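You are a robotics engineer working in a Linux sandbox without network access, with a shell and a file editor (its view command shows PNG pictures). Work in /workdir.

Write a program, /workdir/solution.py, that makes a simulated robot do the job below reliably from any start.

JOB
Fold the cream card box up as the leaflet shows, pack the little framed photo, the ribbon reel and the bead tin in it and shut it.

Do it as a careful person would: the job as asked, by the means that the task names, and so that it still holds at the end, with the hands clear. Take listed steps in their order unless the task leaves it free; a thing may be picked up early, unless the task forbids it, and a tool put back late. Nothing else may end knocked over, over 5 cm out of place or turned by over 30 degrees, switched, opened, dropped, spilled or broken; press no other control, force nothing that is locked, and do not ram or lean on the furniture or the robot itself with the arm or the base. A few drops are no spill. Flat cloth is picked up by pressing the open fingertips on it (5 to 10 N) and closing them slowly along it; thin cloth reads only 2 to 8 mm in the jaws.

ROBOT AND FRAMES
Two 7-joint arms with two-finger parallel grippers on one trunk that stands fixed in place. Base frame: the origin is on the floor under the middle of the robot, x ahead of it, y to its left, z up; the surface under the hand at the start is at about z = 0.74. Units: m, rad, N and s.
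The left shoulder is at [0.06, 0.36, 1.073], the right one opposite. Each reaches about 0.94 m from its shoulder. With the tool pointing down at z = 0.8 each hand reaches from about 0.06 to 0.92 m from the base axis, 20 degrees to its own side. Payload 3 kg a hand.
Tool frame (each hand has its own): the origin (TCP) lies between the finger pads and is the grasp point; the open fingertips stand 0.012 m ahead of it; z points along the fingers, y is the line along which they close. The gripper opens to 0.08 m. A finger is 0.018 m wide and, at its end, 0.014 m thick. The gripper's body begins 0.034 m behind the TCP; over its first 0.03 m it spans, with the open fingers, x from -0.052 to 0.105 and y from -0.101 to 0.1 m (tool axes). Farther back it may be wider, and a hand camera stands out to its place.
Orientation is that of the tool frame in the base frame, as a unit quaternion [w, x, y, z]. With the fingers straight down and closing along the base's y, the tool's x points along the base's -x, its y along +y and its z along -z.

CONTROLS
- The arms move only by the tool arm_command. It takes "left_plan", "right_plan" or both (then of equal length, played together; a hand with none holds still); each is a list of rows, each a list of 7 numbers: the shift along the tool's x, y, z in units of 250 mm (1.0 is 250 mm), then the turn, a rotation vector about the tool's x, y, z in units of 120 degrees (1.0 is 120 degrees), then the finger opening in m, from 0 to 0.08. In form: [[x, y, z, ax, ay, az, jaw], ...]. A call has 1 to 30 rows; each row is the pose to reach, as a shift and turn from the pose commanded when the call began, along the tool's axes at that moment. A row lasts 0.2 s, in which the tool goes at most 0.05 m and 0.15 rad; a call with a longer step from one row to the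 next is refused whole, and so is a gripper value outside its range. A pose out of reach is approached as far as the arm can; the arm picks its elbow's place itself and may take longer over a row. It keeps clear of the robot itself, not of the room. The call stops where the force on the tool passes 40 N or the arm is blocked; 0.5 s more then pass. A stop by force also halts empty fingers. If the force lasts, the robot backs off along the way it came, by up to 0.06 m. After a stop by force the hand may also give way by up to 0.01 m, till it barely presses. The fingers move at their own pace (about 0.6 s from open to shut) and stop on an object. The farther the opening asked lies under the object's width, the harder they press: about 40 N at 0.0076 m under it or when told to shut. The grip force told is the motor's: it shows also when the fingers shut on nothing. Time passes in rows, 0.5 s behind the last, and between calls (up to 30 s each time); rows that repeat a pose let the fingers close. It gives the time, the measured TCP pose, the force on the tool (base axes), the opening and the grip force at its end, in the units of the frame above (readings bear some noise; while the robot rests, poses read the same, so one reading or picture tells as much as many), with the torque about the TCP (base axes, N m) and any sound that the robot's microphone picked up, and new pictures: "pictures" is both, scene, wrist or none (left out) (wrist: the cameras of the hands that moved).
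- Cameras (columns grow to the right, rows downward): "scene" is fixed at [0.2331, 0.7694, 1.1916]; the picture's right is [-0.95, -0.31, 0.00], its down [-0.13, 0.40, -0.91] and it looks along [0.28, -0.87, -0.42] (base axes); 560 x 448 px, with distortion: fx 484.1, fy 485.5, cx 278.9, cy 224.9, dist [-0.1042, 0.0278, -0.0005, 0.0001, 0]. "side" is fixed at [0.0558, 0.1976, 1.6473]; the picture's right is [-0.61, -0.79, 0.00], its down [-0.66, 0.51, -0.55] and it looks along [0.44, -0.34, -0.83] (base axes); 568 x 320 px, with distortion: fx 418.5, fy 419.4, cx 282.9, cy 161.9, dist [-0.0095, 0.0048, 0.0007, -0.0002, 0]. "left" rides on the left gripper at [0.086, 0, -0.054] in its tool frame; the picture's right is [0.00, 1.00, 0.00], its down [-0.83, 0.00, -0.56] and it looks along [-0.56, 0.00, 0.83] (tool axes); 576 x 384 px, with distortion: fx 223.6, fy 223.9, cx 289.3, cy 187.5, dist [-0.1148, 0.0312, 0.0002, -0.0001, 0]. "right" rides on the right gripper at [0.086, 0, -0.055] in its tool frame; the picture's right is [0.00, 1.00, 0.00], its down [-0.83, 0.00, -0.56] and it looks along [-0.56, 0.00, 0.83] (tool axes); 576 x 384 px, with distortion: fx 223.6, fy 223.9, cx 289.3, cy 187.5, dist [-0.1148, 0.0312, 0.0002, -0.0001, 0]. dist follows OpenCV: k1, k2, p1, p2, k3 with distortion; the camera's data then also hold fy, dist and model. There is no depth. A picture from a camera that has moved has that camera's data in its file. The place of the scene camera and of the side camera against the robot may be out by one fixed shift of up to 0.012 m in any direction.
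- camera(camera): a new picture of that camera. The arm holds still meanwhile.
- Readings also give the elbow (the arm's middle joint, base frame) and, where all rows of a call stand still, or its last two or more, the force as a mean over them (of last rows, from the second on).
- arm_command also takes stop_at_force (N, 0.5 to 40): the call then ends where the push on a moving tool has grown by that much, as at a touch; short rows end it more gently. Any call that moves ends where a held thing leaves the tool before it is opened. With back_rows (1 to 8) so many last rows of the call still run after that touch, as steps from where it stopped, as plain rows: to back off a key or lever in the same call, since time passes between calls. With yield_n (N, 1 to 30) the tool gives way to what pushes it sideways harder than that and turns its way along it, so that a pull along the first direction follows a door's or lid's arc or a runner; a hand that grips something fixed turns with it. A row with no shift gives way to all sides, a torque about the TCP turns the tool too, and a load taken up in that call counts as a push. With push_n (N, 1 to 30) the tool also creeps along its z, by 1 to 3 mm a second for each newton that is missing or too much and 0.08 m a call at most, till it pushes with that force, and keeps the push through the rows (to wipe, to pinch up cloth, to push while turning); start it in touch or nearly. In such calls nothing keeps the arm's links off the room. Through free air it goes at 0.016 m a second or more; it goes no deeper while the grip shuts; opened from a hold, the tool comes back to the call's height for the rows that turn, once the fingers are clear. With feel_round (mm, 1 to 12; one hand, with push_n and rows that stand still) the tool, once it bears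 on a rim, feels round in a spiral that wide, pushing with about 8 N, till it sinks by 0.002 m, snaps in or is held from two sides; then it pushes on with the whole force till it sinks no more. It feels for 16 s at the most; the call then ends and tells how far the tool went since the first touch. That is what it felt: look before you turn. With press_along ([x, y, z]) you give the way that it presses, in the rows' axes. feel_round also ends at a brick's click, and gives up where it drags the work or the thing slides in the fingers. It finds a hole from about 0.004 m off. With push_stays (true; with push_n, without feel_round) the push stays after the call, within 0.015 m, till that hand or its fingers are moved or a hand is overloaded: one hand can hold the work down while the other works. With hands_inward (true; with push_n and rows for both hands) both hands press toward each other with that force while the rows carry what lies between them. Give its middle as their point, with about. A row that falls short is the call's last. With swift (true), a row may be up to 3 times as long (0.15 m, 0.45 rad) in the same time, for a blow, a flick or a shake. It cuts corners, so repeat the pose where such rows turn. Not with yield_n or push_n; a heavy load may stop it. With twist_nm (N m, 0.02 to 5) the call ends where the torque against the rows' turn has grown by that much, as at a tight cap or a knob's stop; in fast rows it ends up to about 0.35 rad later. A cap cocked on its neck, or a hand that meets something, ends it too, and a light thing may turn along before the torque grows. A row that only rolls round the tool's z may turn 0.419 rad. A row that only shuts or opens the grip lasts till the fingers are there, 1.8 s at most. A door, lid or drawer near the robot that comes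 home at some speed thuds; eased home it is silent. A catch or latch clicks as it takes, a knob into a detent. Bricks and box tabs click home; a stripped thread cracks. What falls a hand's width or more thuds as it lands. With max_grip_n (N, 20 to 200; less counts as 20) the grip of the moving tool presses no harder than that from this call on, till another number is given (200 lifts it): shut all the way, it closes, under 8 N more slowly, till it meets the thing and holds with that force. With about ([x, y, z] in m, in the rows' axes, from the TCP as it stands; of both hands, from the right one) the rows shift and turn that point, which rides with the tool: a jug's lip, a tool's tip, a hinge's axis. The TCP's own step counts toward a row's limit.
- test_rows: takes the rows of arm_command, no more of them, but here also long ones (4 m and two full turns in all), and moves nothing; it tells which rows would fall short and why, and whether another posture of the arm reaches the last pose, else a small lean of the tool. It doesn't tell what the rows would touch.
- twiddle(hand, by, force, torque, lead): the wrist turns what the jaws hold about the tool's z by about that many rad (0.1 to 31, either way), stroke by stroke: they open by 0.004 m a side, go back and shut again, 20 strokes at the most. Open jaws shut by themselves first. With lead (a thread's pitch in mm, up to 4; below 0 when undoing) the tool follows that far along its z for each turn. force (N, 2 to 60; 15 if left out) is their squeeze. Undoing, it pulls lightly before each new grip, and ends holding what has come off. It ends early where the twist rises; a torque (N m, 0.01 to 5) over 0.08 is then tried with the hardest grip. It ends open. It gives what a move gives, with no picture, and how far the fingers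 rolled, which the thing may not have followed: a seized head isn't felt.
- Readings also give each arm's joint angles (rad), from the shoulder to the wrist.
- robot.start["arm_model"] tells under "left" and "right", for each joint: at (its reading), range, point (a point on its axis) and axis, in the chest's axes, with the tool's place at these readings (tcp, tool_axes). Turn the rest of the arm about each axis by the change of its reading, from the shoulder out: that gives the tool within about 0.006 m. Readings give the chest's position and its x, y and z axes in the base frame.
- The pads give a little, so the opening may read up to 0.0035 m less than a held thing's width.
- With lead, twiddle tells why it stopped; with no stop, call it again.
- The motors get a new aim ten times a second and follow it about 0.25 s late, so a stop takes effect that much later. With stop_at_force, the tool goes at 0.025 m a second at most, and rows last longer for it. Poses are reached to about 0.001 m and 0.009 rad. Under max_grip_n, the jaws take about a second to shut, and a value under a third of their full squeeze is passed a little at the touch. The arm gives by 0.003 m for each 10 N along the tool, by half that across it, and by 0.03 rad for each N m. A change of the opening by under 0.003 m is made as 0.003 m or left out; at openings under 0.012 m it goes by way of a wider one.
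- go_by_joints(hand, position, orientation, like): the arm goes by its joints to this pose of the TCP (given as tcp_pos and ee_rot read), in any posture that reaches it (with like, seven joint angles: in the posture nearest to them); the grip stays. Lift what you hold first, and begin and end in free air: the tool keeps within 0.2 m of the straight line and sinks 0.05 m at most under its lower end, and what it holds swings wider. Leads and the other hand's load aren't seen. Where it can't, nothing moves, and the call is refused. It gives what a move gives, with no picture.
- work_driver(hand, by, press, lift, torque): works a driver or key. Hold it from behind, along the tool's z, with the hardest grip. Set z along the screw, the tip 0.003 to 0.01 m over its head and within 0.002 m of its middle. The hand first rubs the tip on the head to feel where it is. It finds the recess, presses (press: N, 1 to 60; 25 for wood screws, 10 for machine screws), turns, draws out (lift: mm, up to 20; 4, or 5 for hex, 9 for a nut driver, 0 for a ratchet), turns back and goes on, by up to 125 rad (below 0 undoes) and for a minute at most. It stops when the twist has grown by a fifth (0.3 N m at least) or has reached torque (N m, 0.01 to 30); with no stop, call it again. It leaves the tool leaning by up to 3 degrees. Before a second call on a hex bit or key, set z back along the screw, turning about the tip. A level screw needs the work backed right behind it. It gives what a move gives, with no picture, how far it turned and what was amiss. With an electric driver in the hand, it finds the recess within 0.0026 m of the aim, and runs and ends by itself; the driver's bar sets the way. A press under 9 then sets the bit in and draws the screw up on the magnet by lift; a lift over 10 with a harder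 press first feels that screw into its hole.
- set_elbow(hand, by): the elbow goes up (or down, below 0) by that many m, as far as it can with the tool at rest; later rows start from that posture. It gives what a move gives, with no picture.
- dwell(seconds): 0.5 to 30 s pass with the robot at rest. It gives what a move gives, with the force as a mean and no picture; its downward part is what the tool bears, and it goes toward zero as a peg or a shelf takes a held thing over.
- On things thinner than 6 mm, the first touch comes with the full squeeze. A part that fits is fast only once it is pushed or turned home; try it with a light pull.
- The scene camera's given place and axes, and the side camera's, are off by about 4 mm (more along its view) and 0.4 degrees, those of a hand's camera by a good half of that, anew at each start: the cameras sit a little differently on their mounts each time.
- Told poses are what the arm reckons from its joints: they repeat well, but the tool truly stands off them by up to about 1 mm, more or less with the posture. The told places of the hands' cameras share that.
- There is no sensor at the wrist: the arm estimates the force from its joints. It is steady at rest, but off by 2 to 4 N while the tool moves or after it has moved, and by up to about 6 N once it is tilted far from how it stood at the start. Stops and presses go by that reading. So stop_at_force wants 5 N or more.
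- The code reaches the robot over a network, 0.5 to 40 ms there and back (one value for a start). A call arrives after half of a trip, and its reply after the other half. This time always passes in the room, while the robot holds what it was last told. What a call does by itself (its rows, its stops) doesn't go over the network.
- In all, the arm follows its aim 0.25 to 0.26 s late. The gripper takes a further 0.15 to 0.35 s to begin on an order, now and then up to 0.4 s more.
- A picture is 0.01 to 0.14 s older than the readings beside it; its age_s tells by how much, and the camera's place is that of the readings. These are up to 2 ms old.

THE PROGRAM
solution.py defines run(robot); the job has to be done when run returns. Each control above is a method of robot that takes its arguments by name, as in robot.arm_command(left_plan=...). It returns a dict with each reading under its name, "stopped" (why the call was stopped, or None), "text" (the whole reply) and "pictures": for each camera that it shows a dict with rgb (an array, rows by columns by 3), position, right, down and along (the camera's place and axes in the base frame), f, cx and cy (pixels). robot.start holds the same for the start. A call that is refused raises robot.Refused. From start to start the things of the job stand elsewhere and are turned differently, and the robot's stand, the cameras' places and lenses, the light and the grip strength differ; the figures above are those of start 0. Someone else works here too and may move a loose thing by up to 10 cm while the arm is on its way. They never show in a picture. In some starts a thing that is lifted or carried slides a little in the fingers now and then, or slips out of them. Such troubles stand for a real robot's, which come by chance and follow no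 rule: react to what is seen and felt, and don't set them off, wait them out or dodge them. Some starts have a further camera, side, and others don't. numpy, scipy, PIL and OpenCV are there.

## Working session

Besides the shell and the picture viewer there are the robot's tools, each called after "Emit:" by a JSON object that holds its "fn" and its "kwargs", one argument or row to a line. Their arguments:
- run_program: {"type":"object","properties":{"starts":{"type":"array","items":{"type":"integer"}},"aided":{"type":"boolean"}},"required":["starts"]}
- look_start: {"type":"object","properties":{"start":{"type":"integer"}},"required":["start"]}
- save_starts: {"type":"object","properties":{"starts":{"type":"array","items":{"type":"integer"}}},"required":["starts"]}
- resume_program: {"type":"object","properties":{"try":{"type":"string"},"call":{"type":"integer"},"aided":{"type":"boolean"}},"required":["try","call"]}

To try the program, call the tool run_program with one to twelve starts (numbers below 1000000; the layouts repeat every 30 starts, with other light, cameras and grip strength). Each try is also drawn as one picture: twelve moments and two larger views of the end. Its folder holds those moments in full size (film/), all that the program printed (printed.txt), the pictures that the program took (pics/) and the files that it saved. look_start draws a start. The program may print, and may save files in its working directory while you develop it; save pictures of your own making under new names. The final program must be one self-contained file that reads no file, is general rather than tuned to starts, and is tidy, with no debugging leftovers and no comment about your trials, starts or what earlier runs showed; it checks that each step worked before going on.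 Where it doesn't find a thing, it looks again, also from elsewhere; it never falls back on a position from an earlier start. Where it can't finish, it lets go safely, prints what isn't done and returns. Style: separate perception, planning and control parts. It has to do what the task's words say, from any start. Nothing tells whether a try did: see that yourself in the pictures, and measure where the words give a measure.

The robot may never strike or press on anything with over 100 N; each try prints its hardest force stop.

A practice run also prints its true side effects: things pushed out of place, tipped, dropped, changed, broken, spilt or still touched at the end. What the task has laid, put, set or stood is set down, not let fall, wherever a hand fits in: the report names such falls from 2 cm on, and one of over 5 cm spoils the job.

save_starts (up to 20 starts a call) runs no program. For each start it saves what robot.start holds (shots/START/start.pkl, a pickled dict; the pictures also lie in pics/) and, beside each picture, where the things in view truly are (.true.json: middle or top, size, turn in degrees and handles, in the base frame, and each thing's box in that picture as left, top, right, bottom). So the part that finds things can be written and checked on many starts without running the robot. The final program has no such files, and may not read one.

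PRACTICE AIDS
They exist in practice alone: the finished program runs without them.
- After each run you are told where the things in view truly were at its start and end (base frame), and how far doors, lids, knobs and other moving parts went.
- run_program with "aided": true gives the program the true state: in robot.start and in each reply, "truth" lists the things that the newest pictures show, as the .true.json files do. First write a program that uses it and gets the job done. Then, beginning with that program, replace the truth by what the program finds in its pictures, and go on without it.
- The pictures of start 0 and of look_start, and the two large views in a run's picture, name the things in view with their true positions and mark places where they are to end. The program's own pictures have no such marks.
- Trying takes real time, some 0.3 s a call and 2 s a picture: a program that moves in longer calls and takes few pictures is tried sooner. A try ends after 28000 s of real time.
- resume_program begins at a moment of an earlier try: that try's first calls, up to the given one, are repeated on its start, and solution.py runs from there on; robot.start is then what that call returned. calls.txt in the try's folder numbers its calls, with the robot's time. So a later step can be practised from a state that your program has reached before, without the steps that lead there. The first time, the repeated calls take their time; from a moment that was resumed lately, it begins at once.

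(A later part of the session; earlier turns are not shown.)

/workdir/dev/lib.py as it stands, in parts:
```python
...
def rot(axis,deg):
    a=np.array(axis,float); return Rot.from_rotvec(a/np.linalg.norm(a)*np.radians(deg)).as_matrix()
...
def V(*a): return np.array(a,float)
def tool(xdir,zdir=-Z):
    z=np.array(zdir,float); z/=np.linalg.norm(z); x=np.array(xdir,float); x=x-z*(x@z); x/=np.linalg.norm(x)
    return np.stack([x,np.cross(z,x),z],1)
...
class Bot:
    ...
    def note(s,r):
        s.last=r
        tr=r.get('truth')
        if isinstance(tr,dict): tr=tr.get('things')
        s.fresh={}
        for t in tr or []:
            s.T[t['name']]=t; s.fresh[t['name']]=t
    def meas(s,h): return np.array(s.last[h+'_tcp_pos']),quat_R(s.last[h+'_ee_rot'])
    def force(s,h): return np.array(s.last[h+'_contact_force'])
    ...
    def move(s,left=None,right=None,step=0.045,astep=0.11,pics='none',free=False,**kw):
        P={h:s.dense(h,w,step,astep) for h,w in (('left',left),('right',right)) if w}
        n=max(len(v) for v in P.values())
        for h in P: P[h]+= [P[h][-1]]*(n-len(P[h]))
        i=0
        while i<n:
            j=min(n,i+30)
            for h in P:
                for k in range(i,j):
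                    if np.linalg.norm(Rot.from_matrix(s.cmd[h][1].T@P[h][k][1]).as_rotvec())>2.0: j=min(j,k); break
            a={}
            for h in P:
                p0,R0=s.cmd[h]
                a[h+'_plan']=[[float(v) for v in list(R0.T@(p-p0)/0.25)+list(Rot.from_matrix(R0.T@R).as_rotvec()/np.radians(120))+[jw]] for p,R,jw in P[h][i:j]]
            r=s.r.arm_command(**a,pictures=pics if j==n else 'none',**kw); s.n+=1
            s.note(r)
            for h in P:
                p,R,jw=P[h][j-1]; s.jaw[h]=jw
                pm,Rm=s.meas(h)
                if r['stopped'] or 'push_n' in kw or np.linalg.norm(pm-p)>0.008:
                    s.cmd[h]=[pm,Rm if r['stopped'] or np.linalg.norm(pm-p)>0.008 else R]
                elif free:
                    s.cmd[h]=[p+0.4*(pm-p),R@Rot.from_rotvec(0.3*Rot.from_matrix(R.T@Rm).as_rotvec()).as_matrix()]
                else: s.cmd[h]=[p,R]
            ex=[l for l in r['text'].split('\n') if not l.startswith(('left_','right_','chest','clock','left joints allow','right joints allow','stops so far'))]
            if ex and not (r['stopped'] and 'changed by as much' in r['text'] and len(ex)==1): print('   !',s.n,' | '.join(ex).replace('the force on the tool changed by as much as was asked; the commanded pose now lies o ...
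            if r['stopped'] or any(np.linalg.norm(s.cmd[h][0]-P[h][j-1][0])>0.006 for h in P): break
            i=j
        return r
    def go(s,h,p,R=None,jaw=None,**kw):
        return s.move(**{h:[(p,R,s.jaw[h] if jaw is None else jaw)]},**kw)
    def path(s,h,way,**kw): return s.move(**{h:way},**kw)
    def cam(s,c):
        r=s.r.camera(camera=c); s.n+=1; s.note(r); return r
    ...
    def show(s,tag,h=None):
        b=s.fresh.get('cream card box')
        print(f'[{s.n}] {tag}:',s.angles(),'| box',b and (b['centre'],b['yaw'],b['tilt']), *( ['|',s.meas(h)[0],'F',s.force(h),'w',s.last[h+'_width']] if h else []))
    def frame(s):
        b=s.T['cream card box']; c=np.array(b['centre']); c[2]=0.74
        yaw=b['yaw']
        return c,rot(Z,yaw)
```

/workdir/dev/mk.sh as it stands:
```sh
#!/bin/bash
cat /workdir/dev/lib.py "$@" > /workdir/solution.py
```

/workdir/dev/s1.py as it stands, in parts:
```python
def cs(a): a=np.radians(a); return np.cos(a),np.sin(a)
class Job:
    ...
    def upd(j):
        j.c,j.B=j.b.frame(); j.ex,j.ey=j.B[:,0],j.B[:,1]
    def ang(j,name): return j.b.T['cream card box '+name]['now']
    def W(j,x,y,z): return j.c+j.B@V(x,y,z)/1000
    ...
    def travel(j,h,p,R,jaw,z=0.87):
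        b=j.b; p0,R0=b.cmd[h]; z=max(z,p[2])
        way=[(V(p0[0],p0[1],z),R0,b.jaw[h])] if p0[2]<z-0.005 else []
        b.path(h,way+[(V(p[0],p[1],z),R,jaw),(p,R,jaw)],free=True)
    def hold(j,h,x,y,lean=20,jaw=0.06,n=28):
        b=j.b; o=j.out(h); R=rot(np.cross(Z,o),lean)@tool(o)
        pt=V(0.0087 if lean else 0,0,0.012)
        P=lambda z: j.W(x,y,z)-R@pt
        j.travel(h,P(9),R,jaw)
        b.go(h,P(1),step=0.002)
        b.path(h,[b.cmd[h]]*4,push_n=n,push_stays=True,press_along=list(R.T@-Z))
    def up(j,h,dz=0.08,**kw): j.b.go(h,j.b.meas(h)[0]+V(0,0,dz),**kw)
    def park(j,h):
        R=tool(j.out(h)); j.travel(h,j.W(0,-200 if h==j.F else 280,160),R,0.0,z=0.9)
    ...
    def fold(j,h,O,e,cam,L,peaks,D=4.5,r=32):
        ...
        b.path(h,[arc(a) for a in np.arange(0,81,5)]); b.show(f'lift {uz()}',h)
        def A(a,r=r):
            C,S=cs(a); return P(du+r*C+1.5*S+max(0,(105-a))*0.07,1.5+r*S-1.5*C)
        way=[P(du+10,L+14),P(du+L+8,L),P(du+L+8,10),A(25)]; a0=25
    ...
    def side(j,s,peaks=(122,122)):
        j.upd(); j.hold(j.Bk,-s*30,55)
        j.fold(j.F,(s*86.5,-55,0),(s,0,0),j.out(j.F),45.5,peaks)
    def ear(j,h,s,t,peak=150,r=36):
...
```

```bash
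cd /workdir; cat > dev/e4.py <<'E'
def rows(b,h,way):
    p0,R0=b.cmd[h]
    return [[float(v) for v in list(R0.T@(p-p0)/0.25)+list(Rot.from_matrix(R0.T@R).as_rotvec()/np.radians(120))+[jw]] for p,R,jw in way]
def run(robot):
    import re,time
    b=Bot(robot)
    def scan(tag,RR,RL,pr,dz=0):
        b.move(left=[(V(0.5,0.3,0.95),b.cmd['left'][1],0.0)],free=True)
        b.move(left=[(V(pr[0],0.3,pr[2]+dz),RL,0.0)],right=[(pr,RR,0.0)],free=True)
        out=[]
        for dx in np.arange(-0.2,0.21,0.04):
            way=[(V(pr[0]+dx,0.3,pr[2]+dz),RL,0.0)]+[(V(pr[0]+dx,pr[1]+dy,pr[2]+dz),RL,0.0) for dy in np.arange(0.28,0.0,-0.01)]
            r=robot.test_rows(left_plan=rows(b,'left',way))
            if not out and tag=='a': print(r['text'][:900]); print(r.keys())
            m=re.search(r'row (\d+)',r['text'])
            out.append(int(280-(int(m.group(1))-2)*10) if m else 0)
        print(tag,out,b.last['right_elbow'],b.last['left_elbow'])
    pr=V(0.52,-0.07,0.90)
    scan('a',tool(-Y),tool(Y),pr)
    scan('R20',rot(X,20)@tool(-Y),tool(Y),pr)
    scan('R20L20',rot(X,20)@tool(-Y),rot(X,-20)@tool(Y),pr)
    scan('R40L40',rot(X,40)@tool(-Y),rot(X,-40)@tool(Y),pr)
    scan('R20,Lcam-x',rot(X,20)@tool(-Y),tool(-X),pr)
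    scan('R20,Lcam-x,+80',rot(X,20)@tool(-Y),tool(-X),pr,0.08)
    scan('cam-x both',tool(-X),tool(-X),pr)
    scan('cam+x both',tool(X),tool(X),pr)
E
dev/mk.sh dev/e4.py
```

```text
(no output)
```

Emit:
{"fn": "run_program", "kwargs": {
  "starts": [29],
  "aided": true
}}

```text
start 29: the program ran to its end; ended at 31 s after 105 calls; force stops 0; side effects: none; picture: runs/020_start29/film.png
truly, at the start (base frame, m): cream card box middle [0.565, -0.057, 0.741], turned -178.0 degrees; little framed photo middle [0.652, 0.184, 0.748], turned -81.0 degrees; cream card box inside top [0.565, -0.059, 0.743], turned -178.0 degrees; ribbon reel middle [0.543, 0.192, 0.749], turned -81.0 degrees; bead tin middle [0.596, -0.421, 0.749], turned -76.0 degrees; cream card box inner wall middle [0.559, 0.093, 0.741], turned to 0.0 degrees (shut 90.0, open 0.0); cream card box wall top middle [0.56, 0.068, 0.741], turned to -0.0 degrees (shut 90.0, open 0.0); cream card box lid flap middle [0.577, -0.34, 0.741], turned to 0.0 degrees (shut 90.0, open 0.0); cream card box front wall middle [0.561, 0.042, 0.741], turned to -0.0 degrees (shut 90.0, open 0.0); cream card box right front ear middle [0.452, 0.04, 0.741], turned to -0.0 degrees (shut 90.0, open 0.0); cream card box lid middle [0.573, -0.25, 0.741], turned to 0.0 degrees (shut 90.0, open 0.0); cream card box left lid wing middle [0.672, -0.249, 0.741], turned to 0.0 degrees (shut 90.0, open 0.0); cream card box right lid wing middle [0.474, -0.257, 0.741], turned to 0.0 degrees (shut 90.0, open 0.0); cream card box left front ear middle [0.67, 0.049, 0.741], turned to -0.0 degrees (shut 90.0, open 0.0); cream card box back wall middle [0.569, -0.156, 0.741], turned to -0.0 degrees (shut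 90.0, open 0.0); cream card box right side middle [0.456, -0.062, 0.741], turned to 0.0 degrees (shut 90.0, open 0.0)
truly, at the end (base frame, m): cream card box middle [0.565, -0.057, 0.741], turned -178.0 degrees; little framed photo middle [0.652, 0.184, 0.748], turned -81.0 degrees; cream card box inside top [0.565, -0.059, 0.743], turned -178.0 degrees; ribbon reel middle [0.543, 0.192, 0.749], turned -81.0 degrees; bead tin middle [0.596, -0.421, 0.749], turned -76.0 degrees; cream card box right side middle [0.456, -0.062, 0.741], turned to 0.0 degrees (shut 90.0, open 0.0); cream card box back wall middle [0.569, -0.156, 0.741], turned to -0.0 degrees (shut 90.0, open 0.0); cream card box right back ear middle [0.46, -0.16, 0.741], turned to 0.0 degrees (shut 90.0, open 0.0); cream card box front wall middle [0.561, 0.042, 0.741], turned to -0.0 degrees (shut 90.0, open 0.0); cream card box right front ear middle [0.452, 0.04, 0.741], turned to -0.0 degrees (shut 90.0, open 0.0); cream card box wall top middle [0.56, 0.068, 0.741], turned to -0.0 degrees (shut 90.0, open 0.0); cream card box left side middle [0.674, -0.053, 0.741], turned to 0.0 degrees (shut 90.0, open 0.0); cream card box inner wall middle [0.559, 0.093, 0.741], turned to 0.0 degrees (shut 90.0, open 0.0); cream card box left back ear middle [0.678, -0.151, 0.741], turned to 0.0 degrees (shut 90.0, open 0.0); cream card box lid middle [0.573, -0.25, 0.741], turned to 0.0 degrees (shut 90.0, open 0.0); cream card box left front ear middle [0.67, 0.049, 0.741], turned to -0.0 degrees (shut 90.0, open 0.0)
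truly, parts that move: cream card box inner wall turns from 90 (shut) to 0 (open) degrees: 0 at the start, 0 to 0 on the way, 0 at the end; cream card box wall top turns from 90 (shut) to 0 (open) degrees: -0 at the start, -0 to -0 on the way, -0 at the end; cream card box lid flap turns from 90 (shut) to 0 (open) degrees: 0 at the start, 0 to 0 on the way, 0 at the end; cream card box front wall turns from 90 (shut) to 0 (open) degrees: -0 at the start, -0 to -0 on the way, -0 at the end; cream card box right front ear turns from 90 (shut) to 0 (open) degrees: -0 at the start, -0 to -0 on the way, -0 at the end; cream card box lid turns from 90 (shut) to 0 (open) degrees: 0 at the start, 0 to 0 on the way, 0 at the end; cream card box left lid wing turns from 90 (shut) to 0 (open) degrees: 0 at the start, 0 to 0 on the way, 0 at the end; cream card box right lid wing turns from 90 (shut) to 0 (open) degrees: 0 at the start, 0 to 0 on the way, 0 at the end
left hand would fall short: row 24, 25, 26, 27, 28, 29, 30 (row 24: the arm would meet the other arm; short by 0.005 m and 0.0 rad; no clear posture reaches the last pose from here; it does with the tool turned by [0.192, -0.192, 0.0] rad about the base axes)
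dict_keys(['stopped', 'text', 'left hand would fall short', 'truth', 'pictures'])
a [60, 90, 100, 100, 80, 90, 80, 40, 60, 50, 20] [0.2029, -0.2959, 1.3589] [0.1571, 0.3462, 1.3836]
R20 [0, 60, 80, 80, 80, 40, 40, 30, 0, 0, 0] [0.203, -0.3161, 1.3631] [0.1571, 0.346, 1.3841]
R20L20 [0, 0, 10, 10, 0, 10, 10, 0, 0, 0, 0] [0.203, -0.3161, 1.3631] [0.162, 0.3509, 1.3828]
R40L40 [0, 0, 0, 0, 0, 0, 0, 0, 0, 0, 0] [0.218, -0.3421, 1.358] [0.1811, 0.3598, 1.3759]
R20,Lcam-x [0, 60, 80, 80, 80, 50, 50, 30, 0, 0, 0] [0.2038, -0.317, 1.3628] [0.1568, 0.346, 1.3838]
R20,Lcam-x,+80 [10, 70, 130, 130, 80, 90, 80, 10, 0, 0, 0] [0.2038, -0.317, 1.3628] [0.104, 0.357, 1.3971]
cam-x both [60, 100, 110, 100, 80, 90, 80, 50, 60, 60, 30] [0.195, -0.284, 1.3602] [0.157, 0.346, 1.3851]
cam+x both [50, 80, 100, 90, 80, 90, 80, 50, 60, 60, 30] [0.2141, -0.3131, 1.3572] [0.156, 0.346, 1.3851]
```

```bash
cd /workdir; python3 - <<'E'
import re
s=open('dev/s1.py').read()
s=s.replace("""        b.go(h,P(1),step=0.002)
        b.path(h,[b.cmd[h]]*4,push_n=n,push_stays=True,press_along=list(R.T@-Z))
""","""        b.path(h,[(P(1),R)],step=0.002); q=b.meas(h)[0]
        b.path(h,[(V(*P(0)[:2],q[2]-n*0.0003),R)],step=0.002); print('  hold',b.force(h))
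""")
s=s.replace("""        b=j.b; p0,R0=b.cmd[h]; z=max(z,p[2])
""","""        b=j.b; p0,R0=b.cmd[h]; z=max(z,p[2])
        yb=lambda q:(q-j.c)@j.out(h)
""").replace("""        b.path(h,way+[(V(p[0],p[1],z),R,jaw),(p,R,jaw)],free=True)""","""        if np.linalg.norm((p-p0)[:2])>0.08 and min(yb(p),yb(p0))<0.12:
            way+=[(V(*(q+j.out(h)*max(0,0.12-yb(q)))[:2],z),Q,jaw) for q,Q in ((p0,R0),(p,R))]
        b.path(h,way+[(V(p[0],p[1],z),R,jaw),(p+Z*0.012,R,jaw),(p+Z*0.004,R,jaw),(p,R,jaw)],free=True)""")
s=s.replace("j.upd(); j.hold(j.Bk,-s*30,55)\n","j.upd()\n")
s=s.replace("""        def A(a,r=r):
            C,S=cs(a); return P(du""","""        if not peaks:
            j.up(h,0.04); b.show('off'); return
        def A(a,r=r):
            C,S=cs(a); return P(du""")
s+='''
    def chain(j,phi,beta,d):
        """point on the inner wall's pushed face, d from its hinge, and the wall's direction (u outward from the front hinge)"""
        D=lambda a: V(*cs(a))
        a=phi+beta
        return V(0,1.5)+45.1*D(phi)+6.7*D(phi+beta/2)+d*D(a)+1.5*D(a-90),a
    def curl(j):
        b=j.b; h=j.F; j.upd()
        def P(u,z,lean,px=-8.7):
            R=rot(j.ex,lean)@tool(-j.ey)
            return (j.W(0,-76.6-u,z)-R@V(px/1000,0,0.012),R,0.0)
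        def C(phi,beta,lean):
            q,a=j.chain(phi,beta,32)
            if a<90-lean:
                t,_=j.chain(phi,beta,43); q=t-11*V(*cs(90-lean))
            return P(*q,lean,np.interp(a,[160-lean,200-lean],[-8.7,8.7]))
        j.travel(h,*P(105,14,0))
        b.path(h,[C(0,30,0),C(0,40,0),C(8,45,0),C(16,45,0),C(24,45,3),C(32,45,6)]); b.show('c32',h)
        b.path(h,[C(p,45,np.interp(p,[32,80],[6,20])) for p in range(40,91,10)]); b.show('c90',h)
        b.path(h,[C(90,t,20) for t in range(55,96,10)]); b.show('b95',h)
        b.path(h,[C(90,t,np.interp(t,[95,135],[20,10])) for t in range(105,136,10)],pics='scene'); b.show('b135',h)
        b.path(h,[C(90,t,15) for t in range(125,84,-20)]+[C(75,75,20),C(55,70,20),C(40,60,20),C(25,50,20)]); b.show('rest',h)
        j.up(h,0.06)
    def lock(j):
        b=j.b; h=j.F; j.upd(); R=tool(j.near*j.ex); jaw=40
        def P(u,z,jaw=jaw):      # u: the inner finger's pad face
            return (j.W(0,-76.6-u-jaw/2,z+12),R,jaw/1000)
        def C(phi,beta):
            q,a=j.chain(phi,beta,29); return P(q[0]+np.interp(a,[165,195],[13,0]),q[1])
        f,t=j.ang('front wall'),j.ang('wall top')+j.ang('inner wall')
        j.travel(h,*C(f-12,t-12),z=0.89)
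        b.path(h,[C(p,t) for p in np.linspace(f-6,90,6)]); b.show('f90',h)
        b.path(h,[C(90,p) for p in np.linspace(t,120,7)],pics='scene'); b.show('b120',h)
        b.path(h,[P(-32,25),P(-34,15),P(-36,6)],step=0.005); b.show('down',h)
        b.path(h,[P(-28,6,30)]); b.show('30',h)
        b.path(h,[P(-18,6,20)]); b.show('20',h)
        r=b.path(h,[P(-12,6,14)]); b.show('14',h); print(r['text'][-300:])
        r=b.path(h,[P(-5.3,6,4)],pics='scene'); b.show('shut',h); print(r['text'][-300:])
        b.path(h,[P(-18.3,6,30)]); b.show('open',h)
        b.path(h,[P(-18.3,70,30)],pics='both'); b.show('up',h)
'''
open('dev/s1.py','w').write(s)
E
cat > dev/e3.py <<'E'
def run(robot):
    j=Job(robot); b=j.b
    j.hold(j.Bk,0,58)
    j.side(j.near); j.side(-j.near)
    j.upd(); j.hold(j.Bk,0,190,lean=0,n=15)
    for s in (1,-1): j.ear(j.F,s,-1)
    j.upd(); j.hold(j.F,0,-150,lean=0,n=15)
    for s in (1,-1): j.ear(j.Bk,s,1)
    j.park(j.F); j.upd()
    j.hold(j.Bk,0,35,lean=0,n=25)
    j.fold(j.F,(0,-125,0),(0,-1,0),j.near*j.ex,46.5,())
    j.curl()
    j.park(j.F); j.hold(j.Bk,0,200,lean=0,n=15)
    j.lock()
    j.park(j.F); j.park(j.Bk)
    b.cam('scene'); b.show('end'); b.cam('side'); b.show('end')
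E
dev/mk.sh dev/s1.py dev/e3.py
```

```text
(no output)
```

Emit:
{"fn": "run_program", "kwargs": {
  "starts": [5],
  "aided": true
}}

```text
start 5: the program crashed; ended at 78 s after 29 calls; force stops 1, the hardest at 40 N; side effects: gb box inner is still touched; gb box lid is still touched; picture: runs/021_start5/film.png
truly, at the start (base frame, m): cream card box middle [0.512, -0.013, 0.741], turned -177.0 degrees; little framed photo middle [0.645, 0.23, 0.748], turned -71.0 degrees; cream card box inside top [0.512, -0.014, 0.743], turned -177.0 degrees; ribbon reel middle [0.509, 0.235, 0.749], turned -103.0 degrees; bead tin middle [0.553, -0.365, 0.749], turned -85.0 degrees; cream card box lid middle [0.521, -0.206, 0.741], turned to 0.0 degrees (shut 90.0, open 0.0); cream card box right lid wing middle [0.422, -0.213, 0.741], turned to 0.0 degrees (shut 90.0, open 0.0); cream card box back wall middle [0.516, -0.112, 0.741], turned to -0.0 degrees (shut 90.0, open 0.0); cream card box lid flap middle [0.525, -0.295, 0.741], turned to 0.0 degrees (shut 90.0, open 0.0); cream card box right back ear middle [0.408, -0.117, 0.741], turned to 0.0 degrees (shut 90.0, open 0.0); cream card box left front ear middle [0.616, 0.094, 0.741], turned to -0.0 degrees (shut 90.0, open 0.0); cream card box inner wall middle [0.504, 0.138, 0.741], turned to 0.0 degrees (shut 90.0, open 0.0); cream card box left lid wing middle [0.62, -0.204, 0.741], turned to 0.0 degrees (shut 90.0, open 0.0); cream card box wall top middle [0.506, 0.112, 0.741], turned to -0.0 degrees (shut 90.0, open 0.0); cream card box front wall middle [0.507, 0.086, 0.741], turned to -0.0 degrees (shut 90.0, open 0.0); cream card box left back ear middle [0.625, -0.106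, 0.741], turned to 0.0 degrees (shut 90.0, open 0.0)
truly, at the end (base frame, m): cream card box middle [0.508, -0.015, 0.742], turned -175.0 degrees; little framed photo middle [0.645, 0.23, 0.748], turned -71.0 degrees; cream card box inside top [0.509, -0.017, 0.743], turned -175.0 degrees; ribbon reel middle [0.509, 0.235, 0.749], turned -103.0 degrees; bead tin middle [0.553, -0.365, 0.749], turned -85.0 degrees; cream card box inner wall middle [0.496, 0.135, 0.741], turned to 0.0 degrees (shut 90.0, open 0.0); cream card box lid middle [0.525, -0.208, 0.741], turned to 0.0 degrees (shut 90.0, open 0.0); cream card box wall top middle [0.498, 0.11, 0.741], turned to -0.0 degrees (shut 90.0, open 0.0); cream card box front wall middle [0.5, 0.084, 0.741], turned to -0.0 degrees (shut 90.0, open 0.0); cream card box back wall middle [0.517, -0.114, 0.742], turned to -0.0 degrees (shut 90.0, open 0.0); cream card box lid flap middle [0.533, -0.297, 0.742], turned to 0.1 degrees (shut 90.0, open 0.0); cream card box right lid wing middle [0.426, -0.219, 0.742], turned to 0.3 degrees (shut 90.0, open 0.0); cream card box left lid wing middle [0.624, -0.202, 0.742], turned to 0.2 degrees (shut 90.0, open 0.0); cream card box right front ear middle [0.391, 0.077, 0.742], turned to 0.1 degrees (shut 90.0, open 0.0); cream card box left front ear middle [0.608, 0.096, 0.743], turned to -0.2 degrees (shut 90.0, open 0.0); cream card box right back ear middle [0.408, -0.123, 0.742], turned to 0.3 degrees (shut 90.0, open 0.0)
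truly, parts that move: cream card box lid turns from 90 (shut) to 0 (open) degrees: 0 at the start, -0.2 to 0.3 on the way, 0 at the end; cream card box right lid wing turns from 90 (shut) to 0 (open) degrees: 0 at the start, 0 to 0.3 on the way, 0.3 at the end; cream card box back wall turns from 90 (shut) to 0 (open) degrees: -0 at the start, -0.3 to 0.2 on the way, -0 at the end; cream card box lid flap turns from 90 (shut) to 0 (open) degrees: 0 at the start, 0 to 0.1 on the way, 0.1 at the end; cream card box right back ear turns from 90 (shut) to 0 (open) degrees: 0 at the start, 0 to 0.3 on the way, 0.3 at the end; cream card box left front ear turns from 90 (shut) to 0 (open) degrees: -0 at the start, -0.2 to -0 on the way, -0.2 at the end; cream card box inner wall turns from 90 (shut) to 0 (open) degrees: 0 at the start, 0 to 0 on the way, 0 at the end; cream card box left lid wing turns from 90 (shut) to 0 (open) degrees: 0 at the start, 0 to 0.2 on the way, 0.2 at the end
3.8  1.5] [-5.8  1.2  2.5]
[8] lift [ 7.2 42.8]:  | box ([0.514, -0.013, 0.741], -178.0, 0) | [0.4025 0.0365 0.7948] F [ 0.2 -0.5  0.6] w 0.0
[10] folded:  | box ([0.514, -0.013, 0.741], -178.0, 0) | [0.3647 0.0353 0.8027] F [ 0.6 -0.2 -0.5] w 0.0
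  edge 0.9 [43.9  2.9] [5.3 1.4 0.9]
[15] lift [ 7.  43.6]: Ls=5.6 | box ([0.512, -0.012, 0.741], -177.0, 0) | [0.6185 0.046  0.7956] F [ 0.3 -0.5  0.3] w 0.0
[17] folded: Ls=5.6 | box ([0.512, -0.012, 0.741], -177.0, 0) | [0.6567 0.047  0.8034] F [ 0.  -0.1  0.9] w 0.0
  hold [-9.3 -3.7 28. ]
   ! 22 stopped in row 3 (left hand): the force on the tool passed its limit at 40 N (the readings are from after the stop); the commanded pose is now the measured one
[22] ear:  | box ([0.516, -0.013, 0.742], -177.0, 0) | [0.3833 0.09   0.7558] F [0.  0.2 0.6] w 0.009
[23] ear off:  | box ([0.516, -0.013, 0.742], -177.0, 0)
[25] ear: Ls=5.1 | box ([0.508, -0.015, 0.742], -175.0, 0) | [0.6138 0.0441 0.7726] F [-1.6 -1.5  0.6] w 0.0
[26] ear off: Ls=5.1 | box ([0.508, -0.015, 0.742], -175.0, 0)
  hold [-2.9  3.3 13.3]
solution.py:169: RuntimeWarning: invalid value encountered in divide
  mh=m*V(1,1,0); mh/=np.linalg.norm(mh)
Traceback (most recent call last):
  File "solution.py", line 222, in run
    for s in (1,-1): j.ear(j.Bk,s,1)
                     ~~~~~^^^^^^^^^^
  File "solution.py", line 172, in ear
    j.travel(h,*A(0,gap=22))
    ~~~~~~~~^^^^^^^^^^^^^^^^
  File "solution.py", line 112, in travel
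    b.path(h,way+[(V(p[0],p[1],z),R,jaw),(p+Z*0.012,R,jaw),(p+Z*0.004,R,jaw),(p,R,jaw)],free=True)
    ~~~~~~^^^^^^^^^^^^^^^^^^^^^^^^^^^^^^^^^^^^^^^^^^^^^^^^^^^^^^^^^^^^^^^^^^^^^^^^^^^^^^^^^^^^^^^^
  File "solution.py", line 78, in path
    def path(s,h,way,**kw): return s.move(**{h:way},**kw)
                                   ~~~~~~^^^^^^^^^^^^^^^^
  File "solution.py", line 48, in move
    P={h:s.dense(h,w,step,astep) for h,w in (('left',left),('right',right)) if w}
         ~~~~~~~^^^^^^^^^^^^^^^^
  File "solution.py", line 43, in dense
    n=int(max(np.linalg.norm(p-p0)/step,(np.linalg.norm((q-q0)[:3])*0.6+np.linalg.norm(q-q0)*0.75)/astep)-1e-6)+1
      ~~~^^^^^^^^^^^^^^^^^^^^^^^^^^^^^^^^^^^^^^^^^^^^^^^^^^^^^^^^^^^^^^^^^^^^^^^^^^^^^^^^^^^^^^^^^^^^^^^^^^^^^^
ValueError: cannot convert float NaN to integer
```

```bash
cd /workdir; cat runs/021_start5/printed.txt | cut -c1-220 | head -44
```

```text
  hold [-7.5 -2.5 21.3]
  edge 0.9 [43.8  1.5] [-5.8  1.2  2.5]
[8] lift [ 7.2 42.8]:  | box ([0.514, -0.013, 0.741], -178.0, 0) | [0.4025 0.0365 0.7948] F [ 0.2 -0.5  0.6] w 0.0
[10] folded:  | box ([0.514, -0.013, 0.741], -178.0, 0) | [0.3647 0.0353 0.8027] F [ 0.6 -0.2 -0.5] w 0.0
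  edge 0.9 [43.9  2.9] [5.3 1.4 0.9]
[15] lift [ 7.  43.6]: Ls=5.6 | box ([0.512, -0.012, 0.741], -177.0, 0) | [0.6185 0.046  0.7956] F [ 0.3 -0.5  0.3] w 0.0
[17] folded: Ls=5.6 | box ([0.512, -0.012, 0.741], -177.0, 0) | [0.6567 0.047  0.8034] F [ 0.  -0.1  0.9] w 0.0
  hold [-9.3 -3.7 28. ]
   ! 22 stopped in row 3 (left hand): the force on the tool passed its limit at 40 N (the readings are from after the stop); the commanded pose is now the measured one
[22] ear:  | box ([0.516, -0.013, 0.742], -177.0, 0) | [0.3833 0.09   0.7558] F [0.  0.2 0.6] w 0.009
[23] ear off:  | box ([0.516, -0.013, 0.742], -177.0, 0)
[25] ear: Ls=5.1 | box ([0.508, -0.015, 0.742], -175.0, 0) | [0.6138 0.0441 0.7726] F [-1.6 -1.5  0.6] w 0.0
[26] ear off: Ls=5.1 | box ([0.508, -0.015, 0.742], -175.0, 0)
  hold [-2.9  3.3 13.3]
solution.py:169: RuntimeWarning: invalid value encountered in divide
  mh=m*V(1,1,0); mh/=np.linalg.norm(mh)
Traceback (most recent call last):
  File "solution.py", line 222, in run
    for s in (1,-1): j.ear(j.Bk,s,1)
                     ~~~~~^^^^^^^^^^
  File "solution.py", line 172, in ear
    j.travel(h,*A(0,gap=22))
    ~~~~~~~~^^^^^^^^^^^^^^^^
  File "solution.py", line 112, in travel
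    b.path(h,way+[(V(p[0],p[1],z),R,jaw),(p+Z*0.012,R,jaw),(p+Z*0.004,R,jaw),(p,R,jaw)],free=True)
    ~~~~~~^^^^^^^^^^^^^^^^^^^^^^^^^^^^^^^^^^^^^^^^^^^^^^^^^^^^^^^^^^^^^^^^^^^^^^^^^^^^^^^^^^^^^^^^
  File "solution.py", line 78, in path
    def path(s,h,way,**kw): return s.move(**{h:way},**kw)
                                   ~~~~~~^^^^^^^^^^^^^^^^
  File "solution.py", line 48, in move
    P={h:s.dense(h,w,step,astep) for h,w in (('left',left),('right',right)) if w}
         ~~~~~~~^^^^^^^^^^^^^^^^
  File "solution.py", line 43, in dense
    n=int(max(np.linalg.norm(p-p0)/step,(np.linalg.norm((q-q0)[:3])*0.6+np.linalg.norm(q-q0)*0.75)/astep)-1e-6)+1
      ~~~^^^^^^^^^^^^^^^^^^^^^^^^^^^^^^^^^^^^^^^^^^^^^^^^^^^^^^^^^^^^^^^^^^^^^^^^^^^^^^^^^^^^^^^^^^^^^^^^^^^^^^
ValueError: cannot convert float NaN to integer
```

```bash
cd /workdir; cat > dev/e4.py <<'E'
def run(robot):
    import json
    j=Job(robot); b=j.b; log=[]
    def rec(h,tag):
        r=robot.dwell(seconds=0.5); b.note(r)
        d=(b.meas(h)[0]-b.cmd[h][0])*1000
        log.append(dict(h=h,tag=tag,d=d.tolist(),F=b.force(h).tolist(),M=r[h+'_moment'],q=r[h+'_joint angles'],p=b.meas(h)[0].tolist()))
        print(tag,d.round(1),b.force(h),b.frame()[0][:2])
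    for h,x,y in (('left',100,-30),('left',-100,-30),('right',0,200)):
        j.upd(); R=tool(j.out(h)); p=j.W(x,y,15)
        j.travel(h,p+Z*0.006,R,0.0); rec(h,'free')
        b.path(h,[(p-Z*0.002,R)],step=0.002); rec(h,'2')
        p=p+V(-0.003,0,-0.007)
        for d in ((0,0,0),(2,0,0),(-2,0,0),(0,0,0),(0,2,0),(0,-2,0),(0,0,0),(0,0,2)):
            b.path(h,[(p+V(*d)/1000,R)],step=0.002); rec(h,str(d))
        j.park(h)
    j.upd(); j.hold('right',0,40,lean=0,n=30)
    h='left'; R=tool(j.out(h)); p=j.W(0,-150,15)
    j.travel(h,p+Z*0.006,R,0.0); rec(h,'free'); p=p-Z*0.003
    b.path(h,[(p,R)],step=0.002); rec(h,'3')
    for d in (12,-12,12):
        r=b.path(h,[(p+V(0,d/1000,0),R)],step=0.003); print('slide',b.force(h)); rec(h,'slide')
    json.dump(log,open('comp.json','w'))
    json.dump(robot.start['arm_model'],open('arm.json','w'))
E
dev/mk.sh dev/s1.py dev/e4.py
```

```text
(no output)
```

Emit:
{"fn": "run_program", "kwargs": {
  "starts": [29],
  "aided": true
}}

```text
start 29: the program ran to its end; ended at 102 s after 76 calls; force stops 3, the hardest at 43 N; side effects: gb box is still touched; gb box inner is still touched; picture: runs/022_start29/film.png
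truly, at the start (base frame, m): cream card box middle [0.565, -0.057, 0.741], turned -178.0 degrees; little framed photo middle [0.652, 0.184, 0.748], turned -81.0 degrees; cream card box inside top [0.565, -0.059, 0.743], turned -178.0 degrees; ribbon reel middle [0.543, 0.192, 0.749], turned -81.0 degrees; bead tin middle [0.596, -0.421, 0.749], turned -76.0 degrees; cream card box inner wall middle [0.559, 0.093, 0.741], turned to 0.0 degrees (shut 90.0, open 0.0); cream card box wall top middle [0.56, 0.068, 0.741], turned to -0.0 degrees (shut 90.0, open 0.0); cream card box lid flap middle [0.577, -0.34, 0.741], turned to 0.0 degrees (shut 90.0, open 0.0); cream card box front wall middle [0.561, 0.042, 0.741], turned to -0.0 degrees (shut 90.0, open 0.0); cream card box right front ear middle [0.452, 0.04, 0.741], turned to -0.0 degrees (shut 90.0, open 0.0); cream card box lid middle [0.573, -0.25, 0.741], turned to 0.0 degrees (shut 90.0, open 0.0); cream card box left lid wing middle [0.672, -0.249, 0.741], turned to 0.0 degrees (shut 90.0, open 0.0); cream card box right lid wing middle [0.474, -0.257, 0.741], turned to 0.0 degrees (shut 90.0, open 0.0); cream card box left front ear middle [0.67, 0.049, 0.741], turned to -0.0 degrees (shut 90.0, open 0.0); cream card box back wall middle [0.569, -0.156, 0.741], turned to -0.0 degrees (shut 90.0, open 0.0); cream card box right side middle [0.456, -0.062, 0.741], turned to 0.0 degrees (shut 90.0, open 0.0)
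truly, at the end (base frame, m): cream card box middle [0.561, -0.056, 0.741], turned -178.0 degrees; little framed photo middle [0.652, 0.184, 0.748], turned -81.0 degrees; cream card box inside top [0.561, -0.058, 0.743], turned -178.0 degrees; ribbon reel middle [0.543, 0.192, 0.749], turned -81.0 degrees; bead tin middle [0.596, -0.421, 0.749], turned -76.0 degrees; cream card box inner wall middle [0.555, 0.094, 0.741], turned to 0.3 degrees (shut 90.0, open 0.0); cream card box wall top middle [0.556, 0.069, 0.742], turned to -0.3 degrees (shut 90.0, open 0.0); cream card box front wall middle [0.557, 0.043, 0.742], turned to 0.0 degrees (shut 90.0, open 0.0); cream card box back wall middle [0.565, -0.155, 0.741], turned to 0.1 degrees (shut 90.0, open 0.0); cream card box right side middle [0.452, -0.061, 0.741], turned to 0.1 degrees (shut 90.0, open 0.0); cream card box left side middle [0.67, -0.052, 0.741], turned to 0.1 degrees (shut 90.0, open 0.0); cream card box right back ear middle [0.456, -0.159, 0.742], turned to 0.1 degrees (shut 90.0, open 0.0); cream card box right front ear middle [0.448, 0.041, 0.742], turned to 0.3 degrees (shut 90.0, open 0.0); cream card box left front ear middle [0.665, 0.05, 0.742], turned to 0.2 degrees (shut 90.0, open 0.0); cream card box left back ear middle [0.673, -0.15, 0.742], turned to 0.1 degrees (shut 90.0, open 0.0); cream card box lid middle [0.568, -0.249, 0.742], turned to -0.1 degrees (shut 90.0, open 0.0)
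truly, parts that move: cream card box inner wall turns from 90 (shut) to 0 (open) degrees: 0 at the start, 0 to 0.4 on the way, 0.3 at the end; cream card box wall top turns from 90 (shut) to 0 (open) degrees: -0 at the start, -0.4 to -0 on the way, -0.3 at the end; cream card box lid flap turns from 90 (shut) to 0 (open) degrees: 0 at the start, 0 to 0.1 on the way, 0.1 at the end; cream card box front wall turns from 90 (shut) to 0 (open) degrees: -0 at the start, -0 to 0.1 on the way, 0 at the end; cream card box right front ear turns from 90 (shut) to 0 (open) degrees: -0 at the start, -0 to 0.3 on the way, 0.3 at the end; cream card box lid turns from 90 (shut) to 0 (open) degrees: 0 at the start, -0.1 to 0 on the way, -0.1 at the end; cream card box left lid wing turns from 90 (shut) to 0 (open) degrees: 0 at the start, 0 to 0.1 on the way, 0.1 at the end; cream card box right lid wing turns from 90 (shut) to 0 (open) degrees: 0 at the start, 0 to 0.1 on the way, 0.1 at the end
[-1.1  0.8  4.8] [ 0.565 -0.057]
(0, 0, 0) [0. 0. 0.] [ 2.7  2.9 14.8] [ 0.565 -0.057]
(2, 0, 0) [ 1.5 -0.1  7.2] [ 0.8  6.2 30.2] [ 0.565 -0.057]
(-2, 0, 0) [-0.1  0.   0. ] [10.9  3.4 26.8] [ 0.565 -0.057]
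   ! 6 stopped in row 4 (left hand): the force on the tool passed its limit at 42 N (the readings are from after the stop); the commanded pose is now the measured one
(0, 0, 0) [-0.1  0.   0. ] [1.2 0.  2.3] [ 0.564 -0.057]
(0, 2, 0) [0. 0. 0.] [ 3.  -0.8 15.7] [ 0.564 -0.057]
(0, -2, 0) [0. 0. 0.] [ 5.6  6.5 31. ] [ 0.564 -0.057]
   ! 9 stopped in row 3 (left hand): the force on the tool passed its limit at 43 N (the readings are from after the stop); the commanded pose is now the measured one
(0, 0, 0) [0. 0. 0.] [-0.8  1.1  3.8] [ 0.563 -0.057]
(0, 0, 2) [ 2.6 -0.5  5.3] [-0.5  4.5 15. ] [ 0.563 -0.057]
free [ 0.3  0.3 -0.1] [0.8 0.3 0.1] [ 0.563 -0.057]
2 [0.6 0.2 2.6] [-2.7  2.4  7.7] [ 0.563 -0.057]
(0, 0, 0) [0. 0. 0.] [ 0.4  4.3 14.2] [ 0.563 -0.057]
(2, 0, 0) [1.4 0.2 7.4] [-1.4  6.3 26.3] [ 0.563 -0.057]
(-2, 0, 0) [-0.1 -0.1  0. ] [ 8.2  5.  23.1] [ 0.563 -0.058]
(0, 0, 0) [3.  0.1 7.3] [ 9.9  6.6 34.2] [ 0.563 -0.058]
(0, 2, 0) [0. 0. 0.] [11.2  2.1 32.8] [ 0.563 -0.058]
   ! 19 stopped in row 4 (left hand): the force on the tool passed its limit at 41 N (the readings are from after the stop); the commanded pose is now the measured one
(0, -2, 0) [ 0.4 -0.1 -0.2] [-0.9  1.3  2.9] [ 0.562 -0.058]
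(0, 0, 0) [0. 0. 0.] [-0.3  2.1 16.5] [ 0.562 -0.058]
(0, 0, 2) [ 3.1 -0.6  5.5] [ 6.   0.4 23.5] [ 0.562 -0.058]
free [-0.1 -0.3  0.1] [ 0.4 -0.1 -0.9] [ 0.56  -0.057]
2 [-0.1 -0.5  2.3] [-1.  -1.2  2.9] [ 0.56  -0.057]
(0, 0, 0) [ 2.8 -0.5  7.2] [ 2.  -1.5 12.8] [ 0.56  -0.057]
(2, 0, 0) [ 0.9 -0.5  7.1] [-2.7 -3.4 14.5] [ 0.56  -0.057]
(-2, 0, 0) [-0.1  0.   0. ] [ 5.9 -2.4 12.1] [ 0.56  -0.057]
(0, 0, 0) [ 2.1 -0.2  6.8] [ 5.  -4.3 27.1] [ 0.56  -0.057]
(0, 2, 0) [ 2.1 -2.2  6.8] [ 4.3 -8.6 27.8] [ 0.56  -0.057]
(0, -2, 0) [2.1 1.8 6.8] [ 5.4  0.8 26.4] [ 0.56  -0.057]
(0, 0, 0) [ 2.1 -0.2  6.8] [ 4.8 -3.9 26.9] [ 0.56  -0.057]
(0, 0, 2) [ 2.1 -0.2  4.8] [ 6.6 -3.6 22.3] [ 0.56  -0.057]
  hold [-9.7 -5.8 24.6]
free [-1.   0.1 -2.3] [-2.5 -0.2  1.1] [ 0.56  -0.057]
3 [-1.7  0.5  3.3] [-8.1  1.7 14.9] [ 0.56  -0.057]
slide [-3.6 -9.9 11.1]
slide [-0.3 -4.   3.5] [-3.7 -9.8 10.6] [ 0.56  -0.056]
slide [-1.6 10.9 13.8]
slide [1.7 4.6 3.2] [-0.9 10.5 13.5] [ 0.561 -0.056]
slide [-0.9 -9.1 11.4]
slide [ 0.  -4.4  3.4] [ 0.  -8.4 11. ] [ 0.561 -0.056]
```

```bash
cd /workdir; python3 - <<'E'
s=open('dev/lib.py').read()
s=s.replace("""                if r['stopped'] or 'push_n' in kw or np.linalg.norm(pm-p)>0.008:
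                    s.cmd[h]=[pm,Rm if r['stopped'] or np.linalg.norm(pm-p)>0.008 else R]""","""                if r['stopped'] or 'push_n' in kw or h+' hand out of reach' in r['text']:
                    s.cmd[h]=[pm,Rm]""")
open('dev/lib.py','w').write(s)
s=open('dev/e4.py').read()
s=s.replace("p=p+V(-0.003,0,-0.007)","p=p+V(-0.002,0,-0.006)").replace("(0,0,2))","(0,0,2),(0,0,-1))")
s=s.replace("""        d=(b.meas(h)[0]-b.cmd[h][0])*1000
""","""        d=(b.meas(h)[0]-b.cmd[h][0])*1000; w=Rot.from_matrix(b.meas(h)[1]@b.cmd[h][1].T).as_rotvec()
""").replace("d=d.tolist(),","d=d.tolist(),w=w.tolist(),").replace("print(tag,d.round(1),b.force(h),b.frame()[0][:2])","print(tag,d.round(1),b.force(h),(w*1000).round())")
s=s[:s.index("    j.upd(); j.hold('right',0,40")]+s[s.index("    json.dump(log"):]
open('dev/e4.py','w').write(s)
E
dev/mk.sh dev/s1.py dev/e4.py
```

```text
(no output)
```

Emit:
{"fn": "run_program", "kwargs": {
  "starts": [29],
  "aided": true
}}

```text
start 29: the program ran to its end; ended at 80 s after 69 calls; force stops 0; side effects: none; picture: runs/023_start29/film.png
truly, at the start (base frame, m): cream card box middle [0.565, -0.057, 0.741], turned -178.0 degrees; little framed photo middle [0.652, 0.184, 0.748], turned -81.0 degrees; cream card box inside top [0.565, -0.059, 0.743], turned -178.0 degrees; ribbon reel middle [0.543, 0.192, 0.749], turned -81.0 degrees; bead tin middle [0.596, -0.421, 0.749], turned -76.0 degrees; cream card box inner wall middle [0.559, 0.093, 0.741], turned to 0.0 degrees (shut 90.0, open 0.0); cream card box wall top middle [0.56, 0.068, 0.741], turned to -0.0 degrees (shut 90.0, open 0.0); cream card box lid flap middle [0.577, -0.34, 0.741], turned to 0.0 degrees (shut 90.0, open 0.0);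 cream card box front wall middle [0.561, 0.042, 0.741], turned to -0.0 degrees (shut 90.0, open 0.0); cream card box right front ear middle [0.452, 0.04, 0.741], turned to -0.0 degrees (shut 90.0, open 0.0); cream card box lid middle [0.573, -0.25, 0.741], turned to 0.0 degrees (shut 90.0, open 0.0); cream card box left lid wing middle [0.672, -0.249, 0.741], turned to 0.0 degrees (shut 90.0, open 0.0); cream card box right lid wing middle [0.474, -0.257, 0.741], turned to 0.0 degrees (shut 90.0, open 0.0); cream card box left front ear middle [0.67, 0.049, 0.741], turned to -0.0 degrees (shut 90.0, open 0.0); cream card box back wall middle [0.569, -0.156, 0.741], turned to -0.0 degrees (shut 90.0, open 0.0); cream card box right side middle [0.456, -0.062, 0.741], turned to 0.0 degrees (shut 90.0, open 0.0)
truly, at the end (base frame, m): cream card box middle [0.564, -0.058, 0.742], turned -178.0 degrees; little framed photo middle [0.652, 0.184, 0.748], turned -81.0 degrees; cream card box inside top [0.564, -0.06, 0.743], turned -178.0 degrees; ribbon reel middle [0.543, 0.192, 0.749], turned -81.0 degrees; bead tin middle [0.596, -0.421, 0.749], turned -76.0 degrees; cream card box lid flap middle [0.576, -0.341, 0.742], turned to 0.1 degrees (shut 90.0, open 0.0); cream card box inner wall middle [0.558, 0.093, 0.742], turned to -0.0 degrees (shut 90.0, open 0.0); cream card box wall top middle [0.559, 0.067, 0.742], turned to -0.0 degrees (shut 90.0, open 0.0); cream card box lid middle [0.572, -0.251, 0.741], turned to 0.0 degrees (shut 90.0, open 0.0); cream card box front wall middle [0.56, 0.041, 0.742], turned to 0.0 degrees (shut 90.0, open 0.0); cream card box right lid wing middle [0.473, -0.258, 0.742], turned to 0.1 degrees (shut 90.0, open 0.0); cream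 card box left lid wing middle [0.671, -0.25, 0.742], turned to 0.1 degrees (shut 90.0, open 0.0); cream card box left front ear middle [0.669, 0.048, 0.742], turned to 0.1 degrees (shut 90.0, open 0.0); cream card box right front ear middle [0.451, 0.039, 0.742], turned to 0.0 degrees (shut 90.0, open 0.0); cream card box back wall middle [0.568, -0.157, 0.742], turned to -0.0 degrees (shut 90.0, open 0.0); cream card box right back ear middle [0.46, -0.161, 0.742], turned to 0.1 degrees (shut 90.0, open 0.0)
truly, parts that move: cream card box inner wall turns from 90 (shut) to 0 (open) degrees: 0 at the start, 0 to 0 on the way, -0 at the end; cream card box wall top turns from 90 (shut) to 0 (open) degrees: -0 at the start, -0 to -0 on the way, -0 at the end; cream card box lid flap turns from 90 (shut) to 0 (open) degrees: 0 at the start, 0 to 0.1 on the way, 0.1 at the end; cream card box front wall turns from 90 (shut) to 0 (open) degrees: -0 at the start, -0 to -0 on the way, 0 at the end; cream card box right front ear turns from 90 (shut) to 0 (open) degrees: -0 at the start, -0 to 0.1 on the way, 0 at the end; cream card box lid turns from 90 (shut) to 0 (open) degrees: 0 at the start, 0 to 0 on the way, 0 at the end; cream card box left lid wing turns from 90 (shut) to 0 (open) degrees: 0 at the start, 0 to 0.1 on the way, 0.1 at the end; cream card box right lid wing turns from 90 (shut) to 0 (open) degrees: 0 at the start, 0 to 0.1 on the way, 0.1 at the end
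free [ 0.1 -0.2 -0. ] [-0.5 -1.2  0.3] [-1.  1.  1.]
2 [ 0.3 -0.4  2.5] [ 0.2 -1.6  4.4] [-3. -0.  2.]
(0, 0, 0) [ 2.3 -0.4  6.3] [-0.6  1.4 13.2] [-1. -1.  2.]
(2, 0, 0) [ 0.3 -0.4  6.3] [-2.5  1.1 13.6] [-1. -1.  2.]
(-2, 0, 0) [ 4.3 -0.4  6.4] [ 4.5  0.1 12. ] [-4. -4.  2.]
(0, 0, 0) [ 2.3 -0.4  6.3] [ 1.4  1.9 13.2] [-3. -3.  2.]
(0, 2, 0) [ 2.3 -2.4  6.4] [ 2.1 -3.2 11.9] [-6. -3.  2.]
(0, -2, 0) [2.4 1.1 6.3] [-1.   6.2 14.4] [ 0. -3.  3.]
(0, 0, 0) [ 2.4 -0.8  6.4] [ 0.9 -0.3 12.3] [-4. -4.  2.]
(0, 0, 2) [ 2.4 -0.8  4.4] [ 2.1 -1.5  7.7] [-4. -1.  2.]
(0, 0, -1) [ 2.4 -0.8  7.3] [ 0.2  0.5 14.7] [-4. -4.  2.]
free [ 0.2 -0.1  0. ] [-1.8  0.3  1.7] [-1.  1.  1.]
2 [ 0.3 -0.4  2.7] [-2.2  2.   5.7] [-1.  1.  2.]
(0, 0, 0) [ 2.2 -0.3  6.6] [ 0.   2.8 11.7] [-3. -3.  2.]
(2, 0, 0) [ 0.7 -0.6  6.5] [-5.8  4.2 14.4] [-3. -0.  2.]
(-2, 0, 0) [ 3.9 -0.6  6.6] [ 4.   1.2 11.8] [-4. -7.  2.]
(0, 0, 0) [ 1.9 -0.6  6.6] [-0.6  3.  13.1] [-3. -3.  2.]
(0, 2, 0) [ 1.9 -2.6  6.6] [ 1.8 -2.1 10.1] [-7. -4.  2.]
(0, -2, 0) [1.9 1.3 6.6] [-2.2  5.3 14. ] [-1. -1.  2.]
(0, 0, 0) [ 1.9 -0.7  6.6] [ 0.3  2.6 11.3] [-3. -3.  2.]
(0, 0, 2) [ 1.9 -0.7  4.6] [1.4 1.9 9.4] [-3. -3.  2.]
(0, 0, -1) [ 1.9 -0.7  7.6] [-0.6  2.7 13.2] [-3. -3.  2.]
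free [-0.2 -0.1  0. ] [0.6 0.7 0.8] [ 0.  0. -1.]
2 [ 0.4 -0.   2.3] [-1.8 -0.3  2.8] [ 0.  0. -1.]
(0, 0, 0) [ 2.3 -0.   6.2] [-0.2 -1.3 11.5] [ 0. -6. -1.]
(2, 0, 0) [ 0.4 -0.   6.1] [-6.2 -1.5 13.3] [ 0. -3. -1.]
(-2, 0, 0) [ 4.1 -0.   6.2] [4.5 0.3 9.6] [  2. -10.  -1.]
(0, 0, 0) [ 2.2 -0.   6.2] [-0.1 -1.3 11.2] [ 0. -6. -1.]
(0, 2, 0) [ 2.2 -2.   6.2] [-1.9 -4.1 12.3] [ 0. -6. -1.]
(0, -2, 0) [2.2 2.  6.2] [ 0.4  3.3 10.9] [ 2. -7. -1.]
(0, 0, 0) [ 2.2 -0.   6.2] [-1.   0.6 11.7] [ 3. -6. -1.]
(0, 0, 2) [ 2.2 -0.   4.2] [0.8 1.1 7. ] [ 3. -6. -1.]
(0, 0, -1) [ 2.2 -0.   7.1] [-2.3  0.4 13.9] [ 3. -6. -1.]
```

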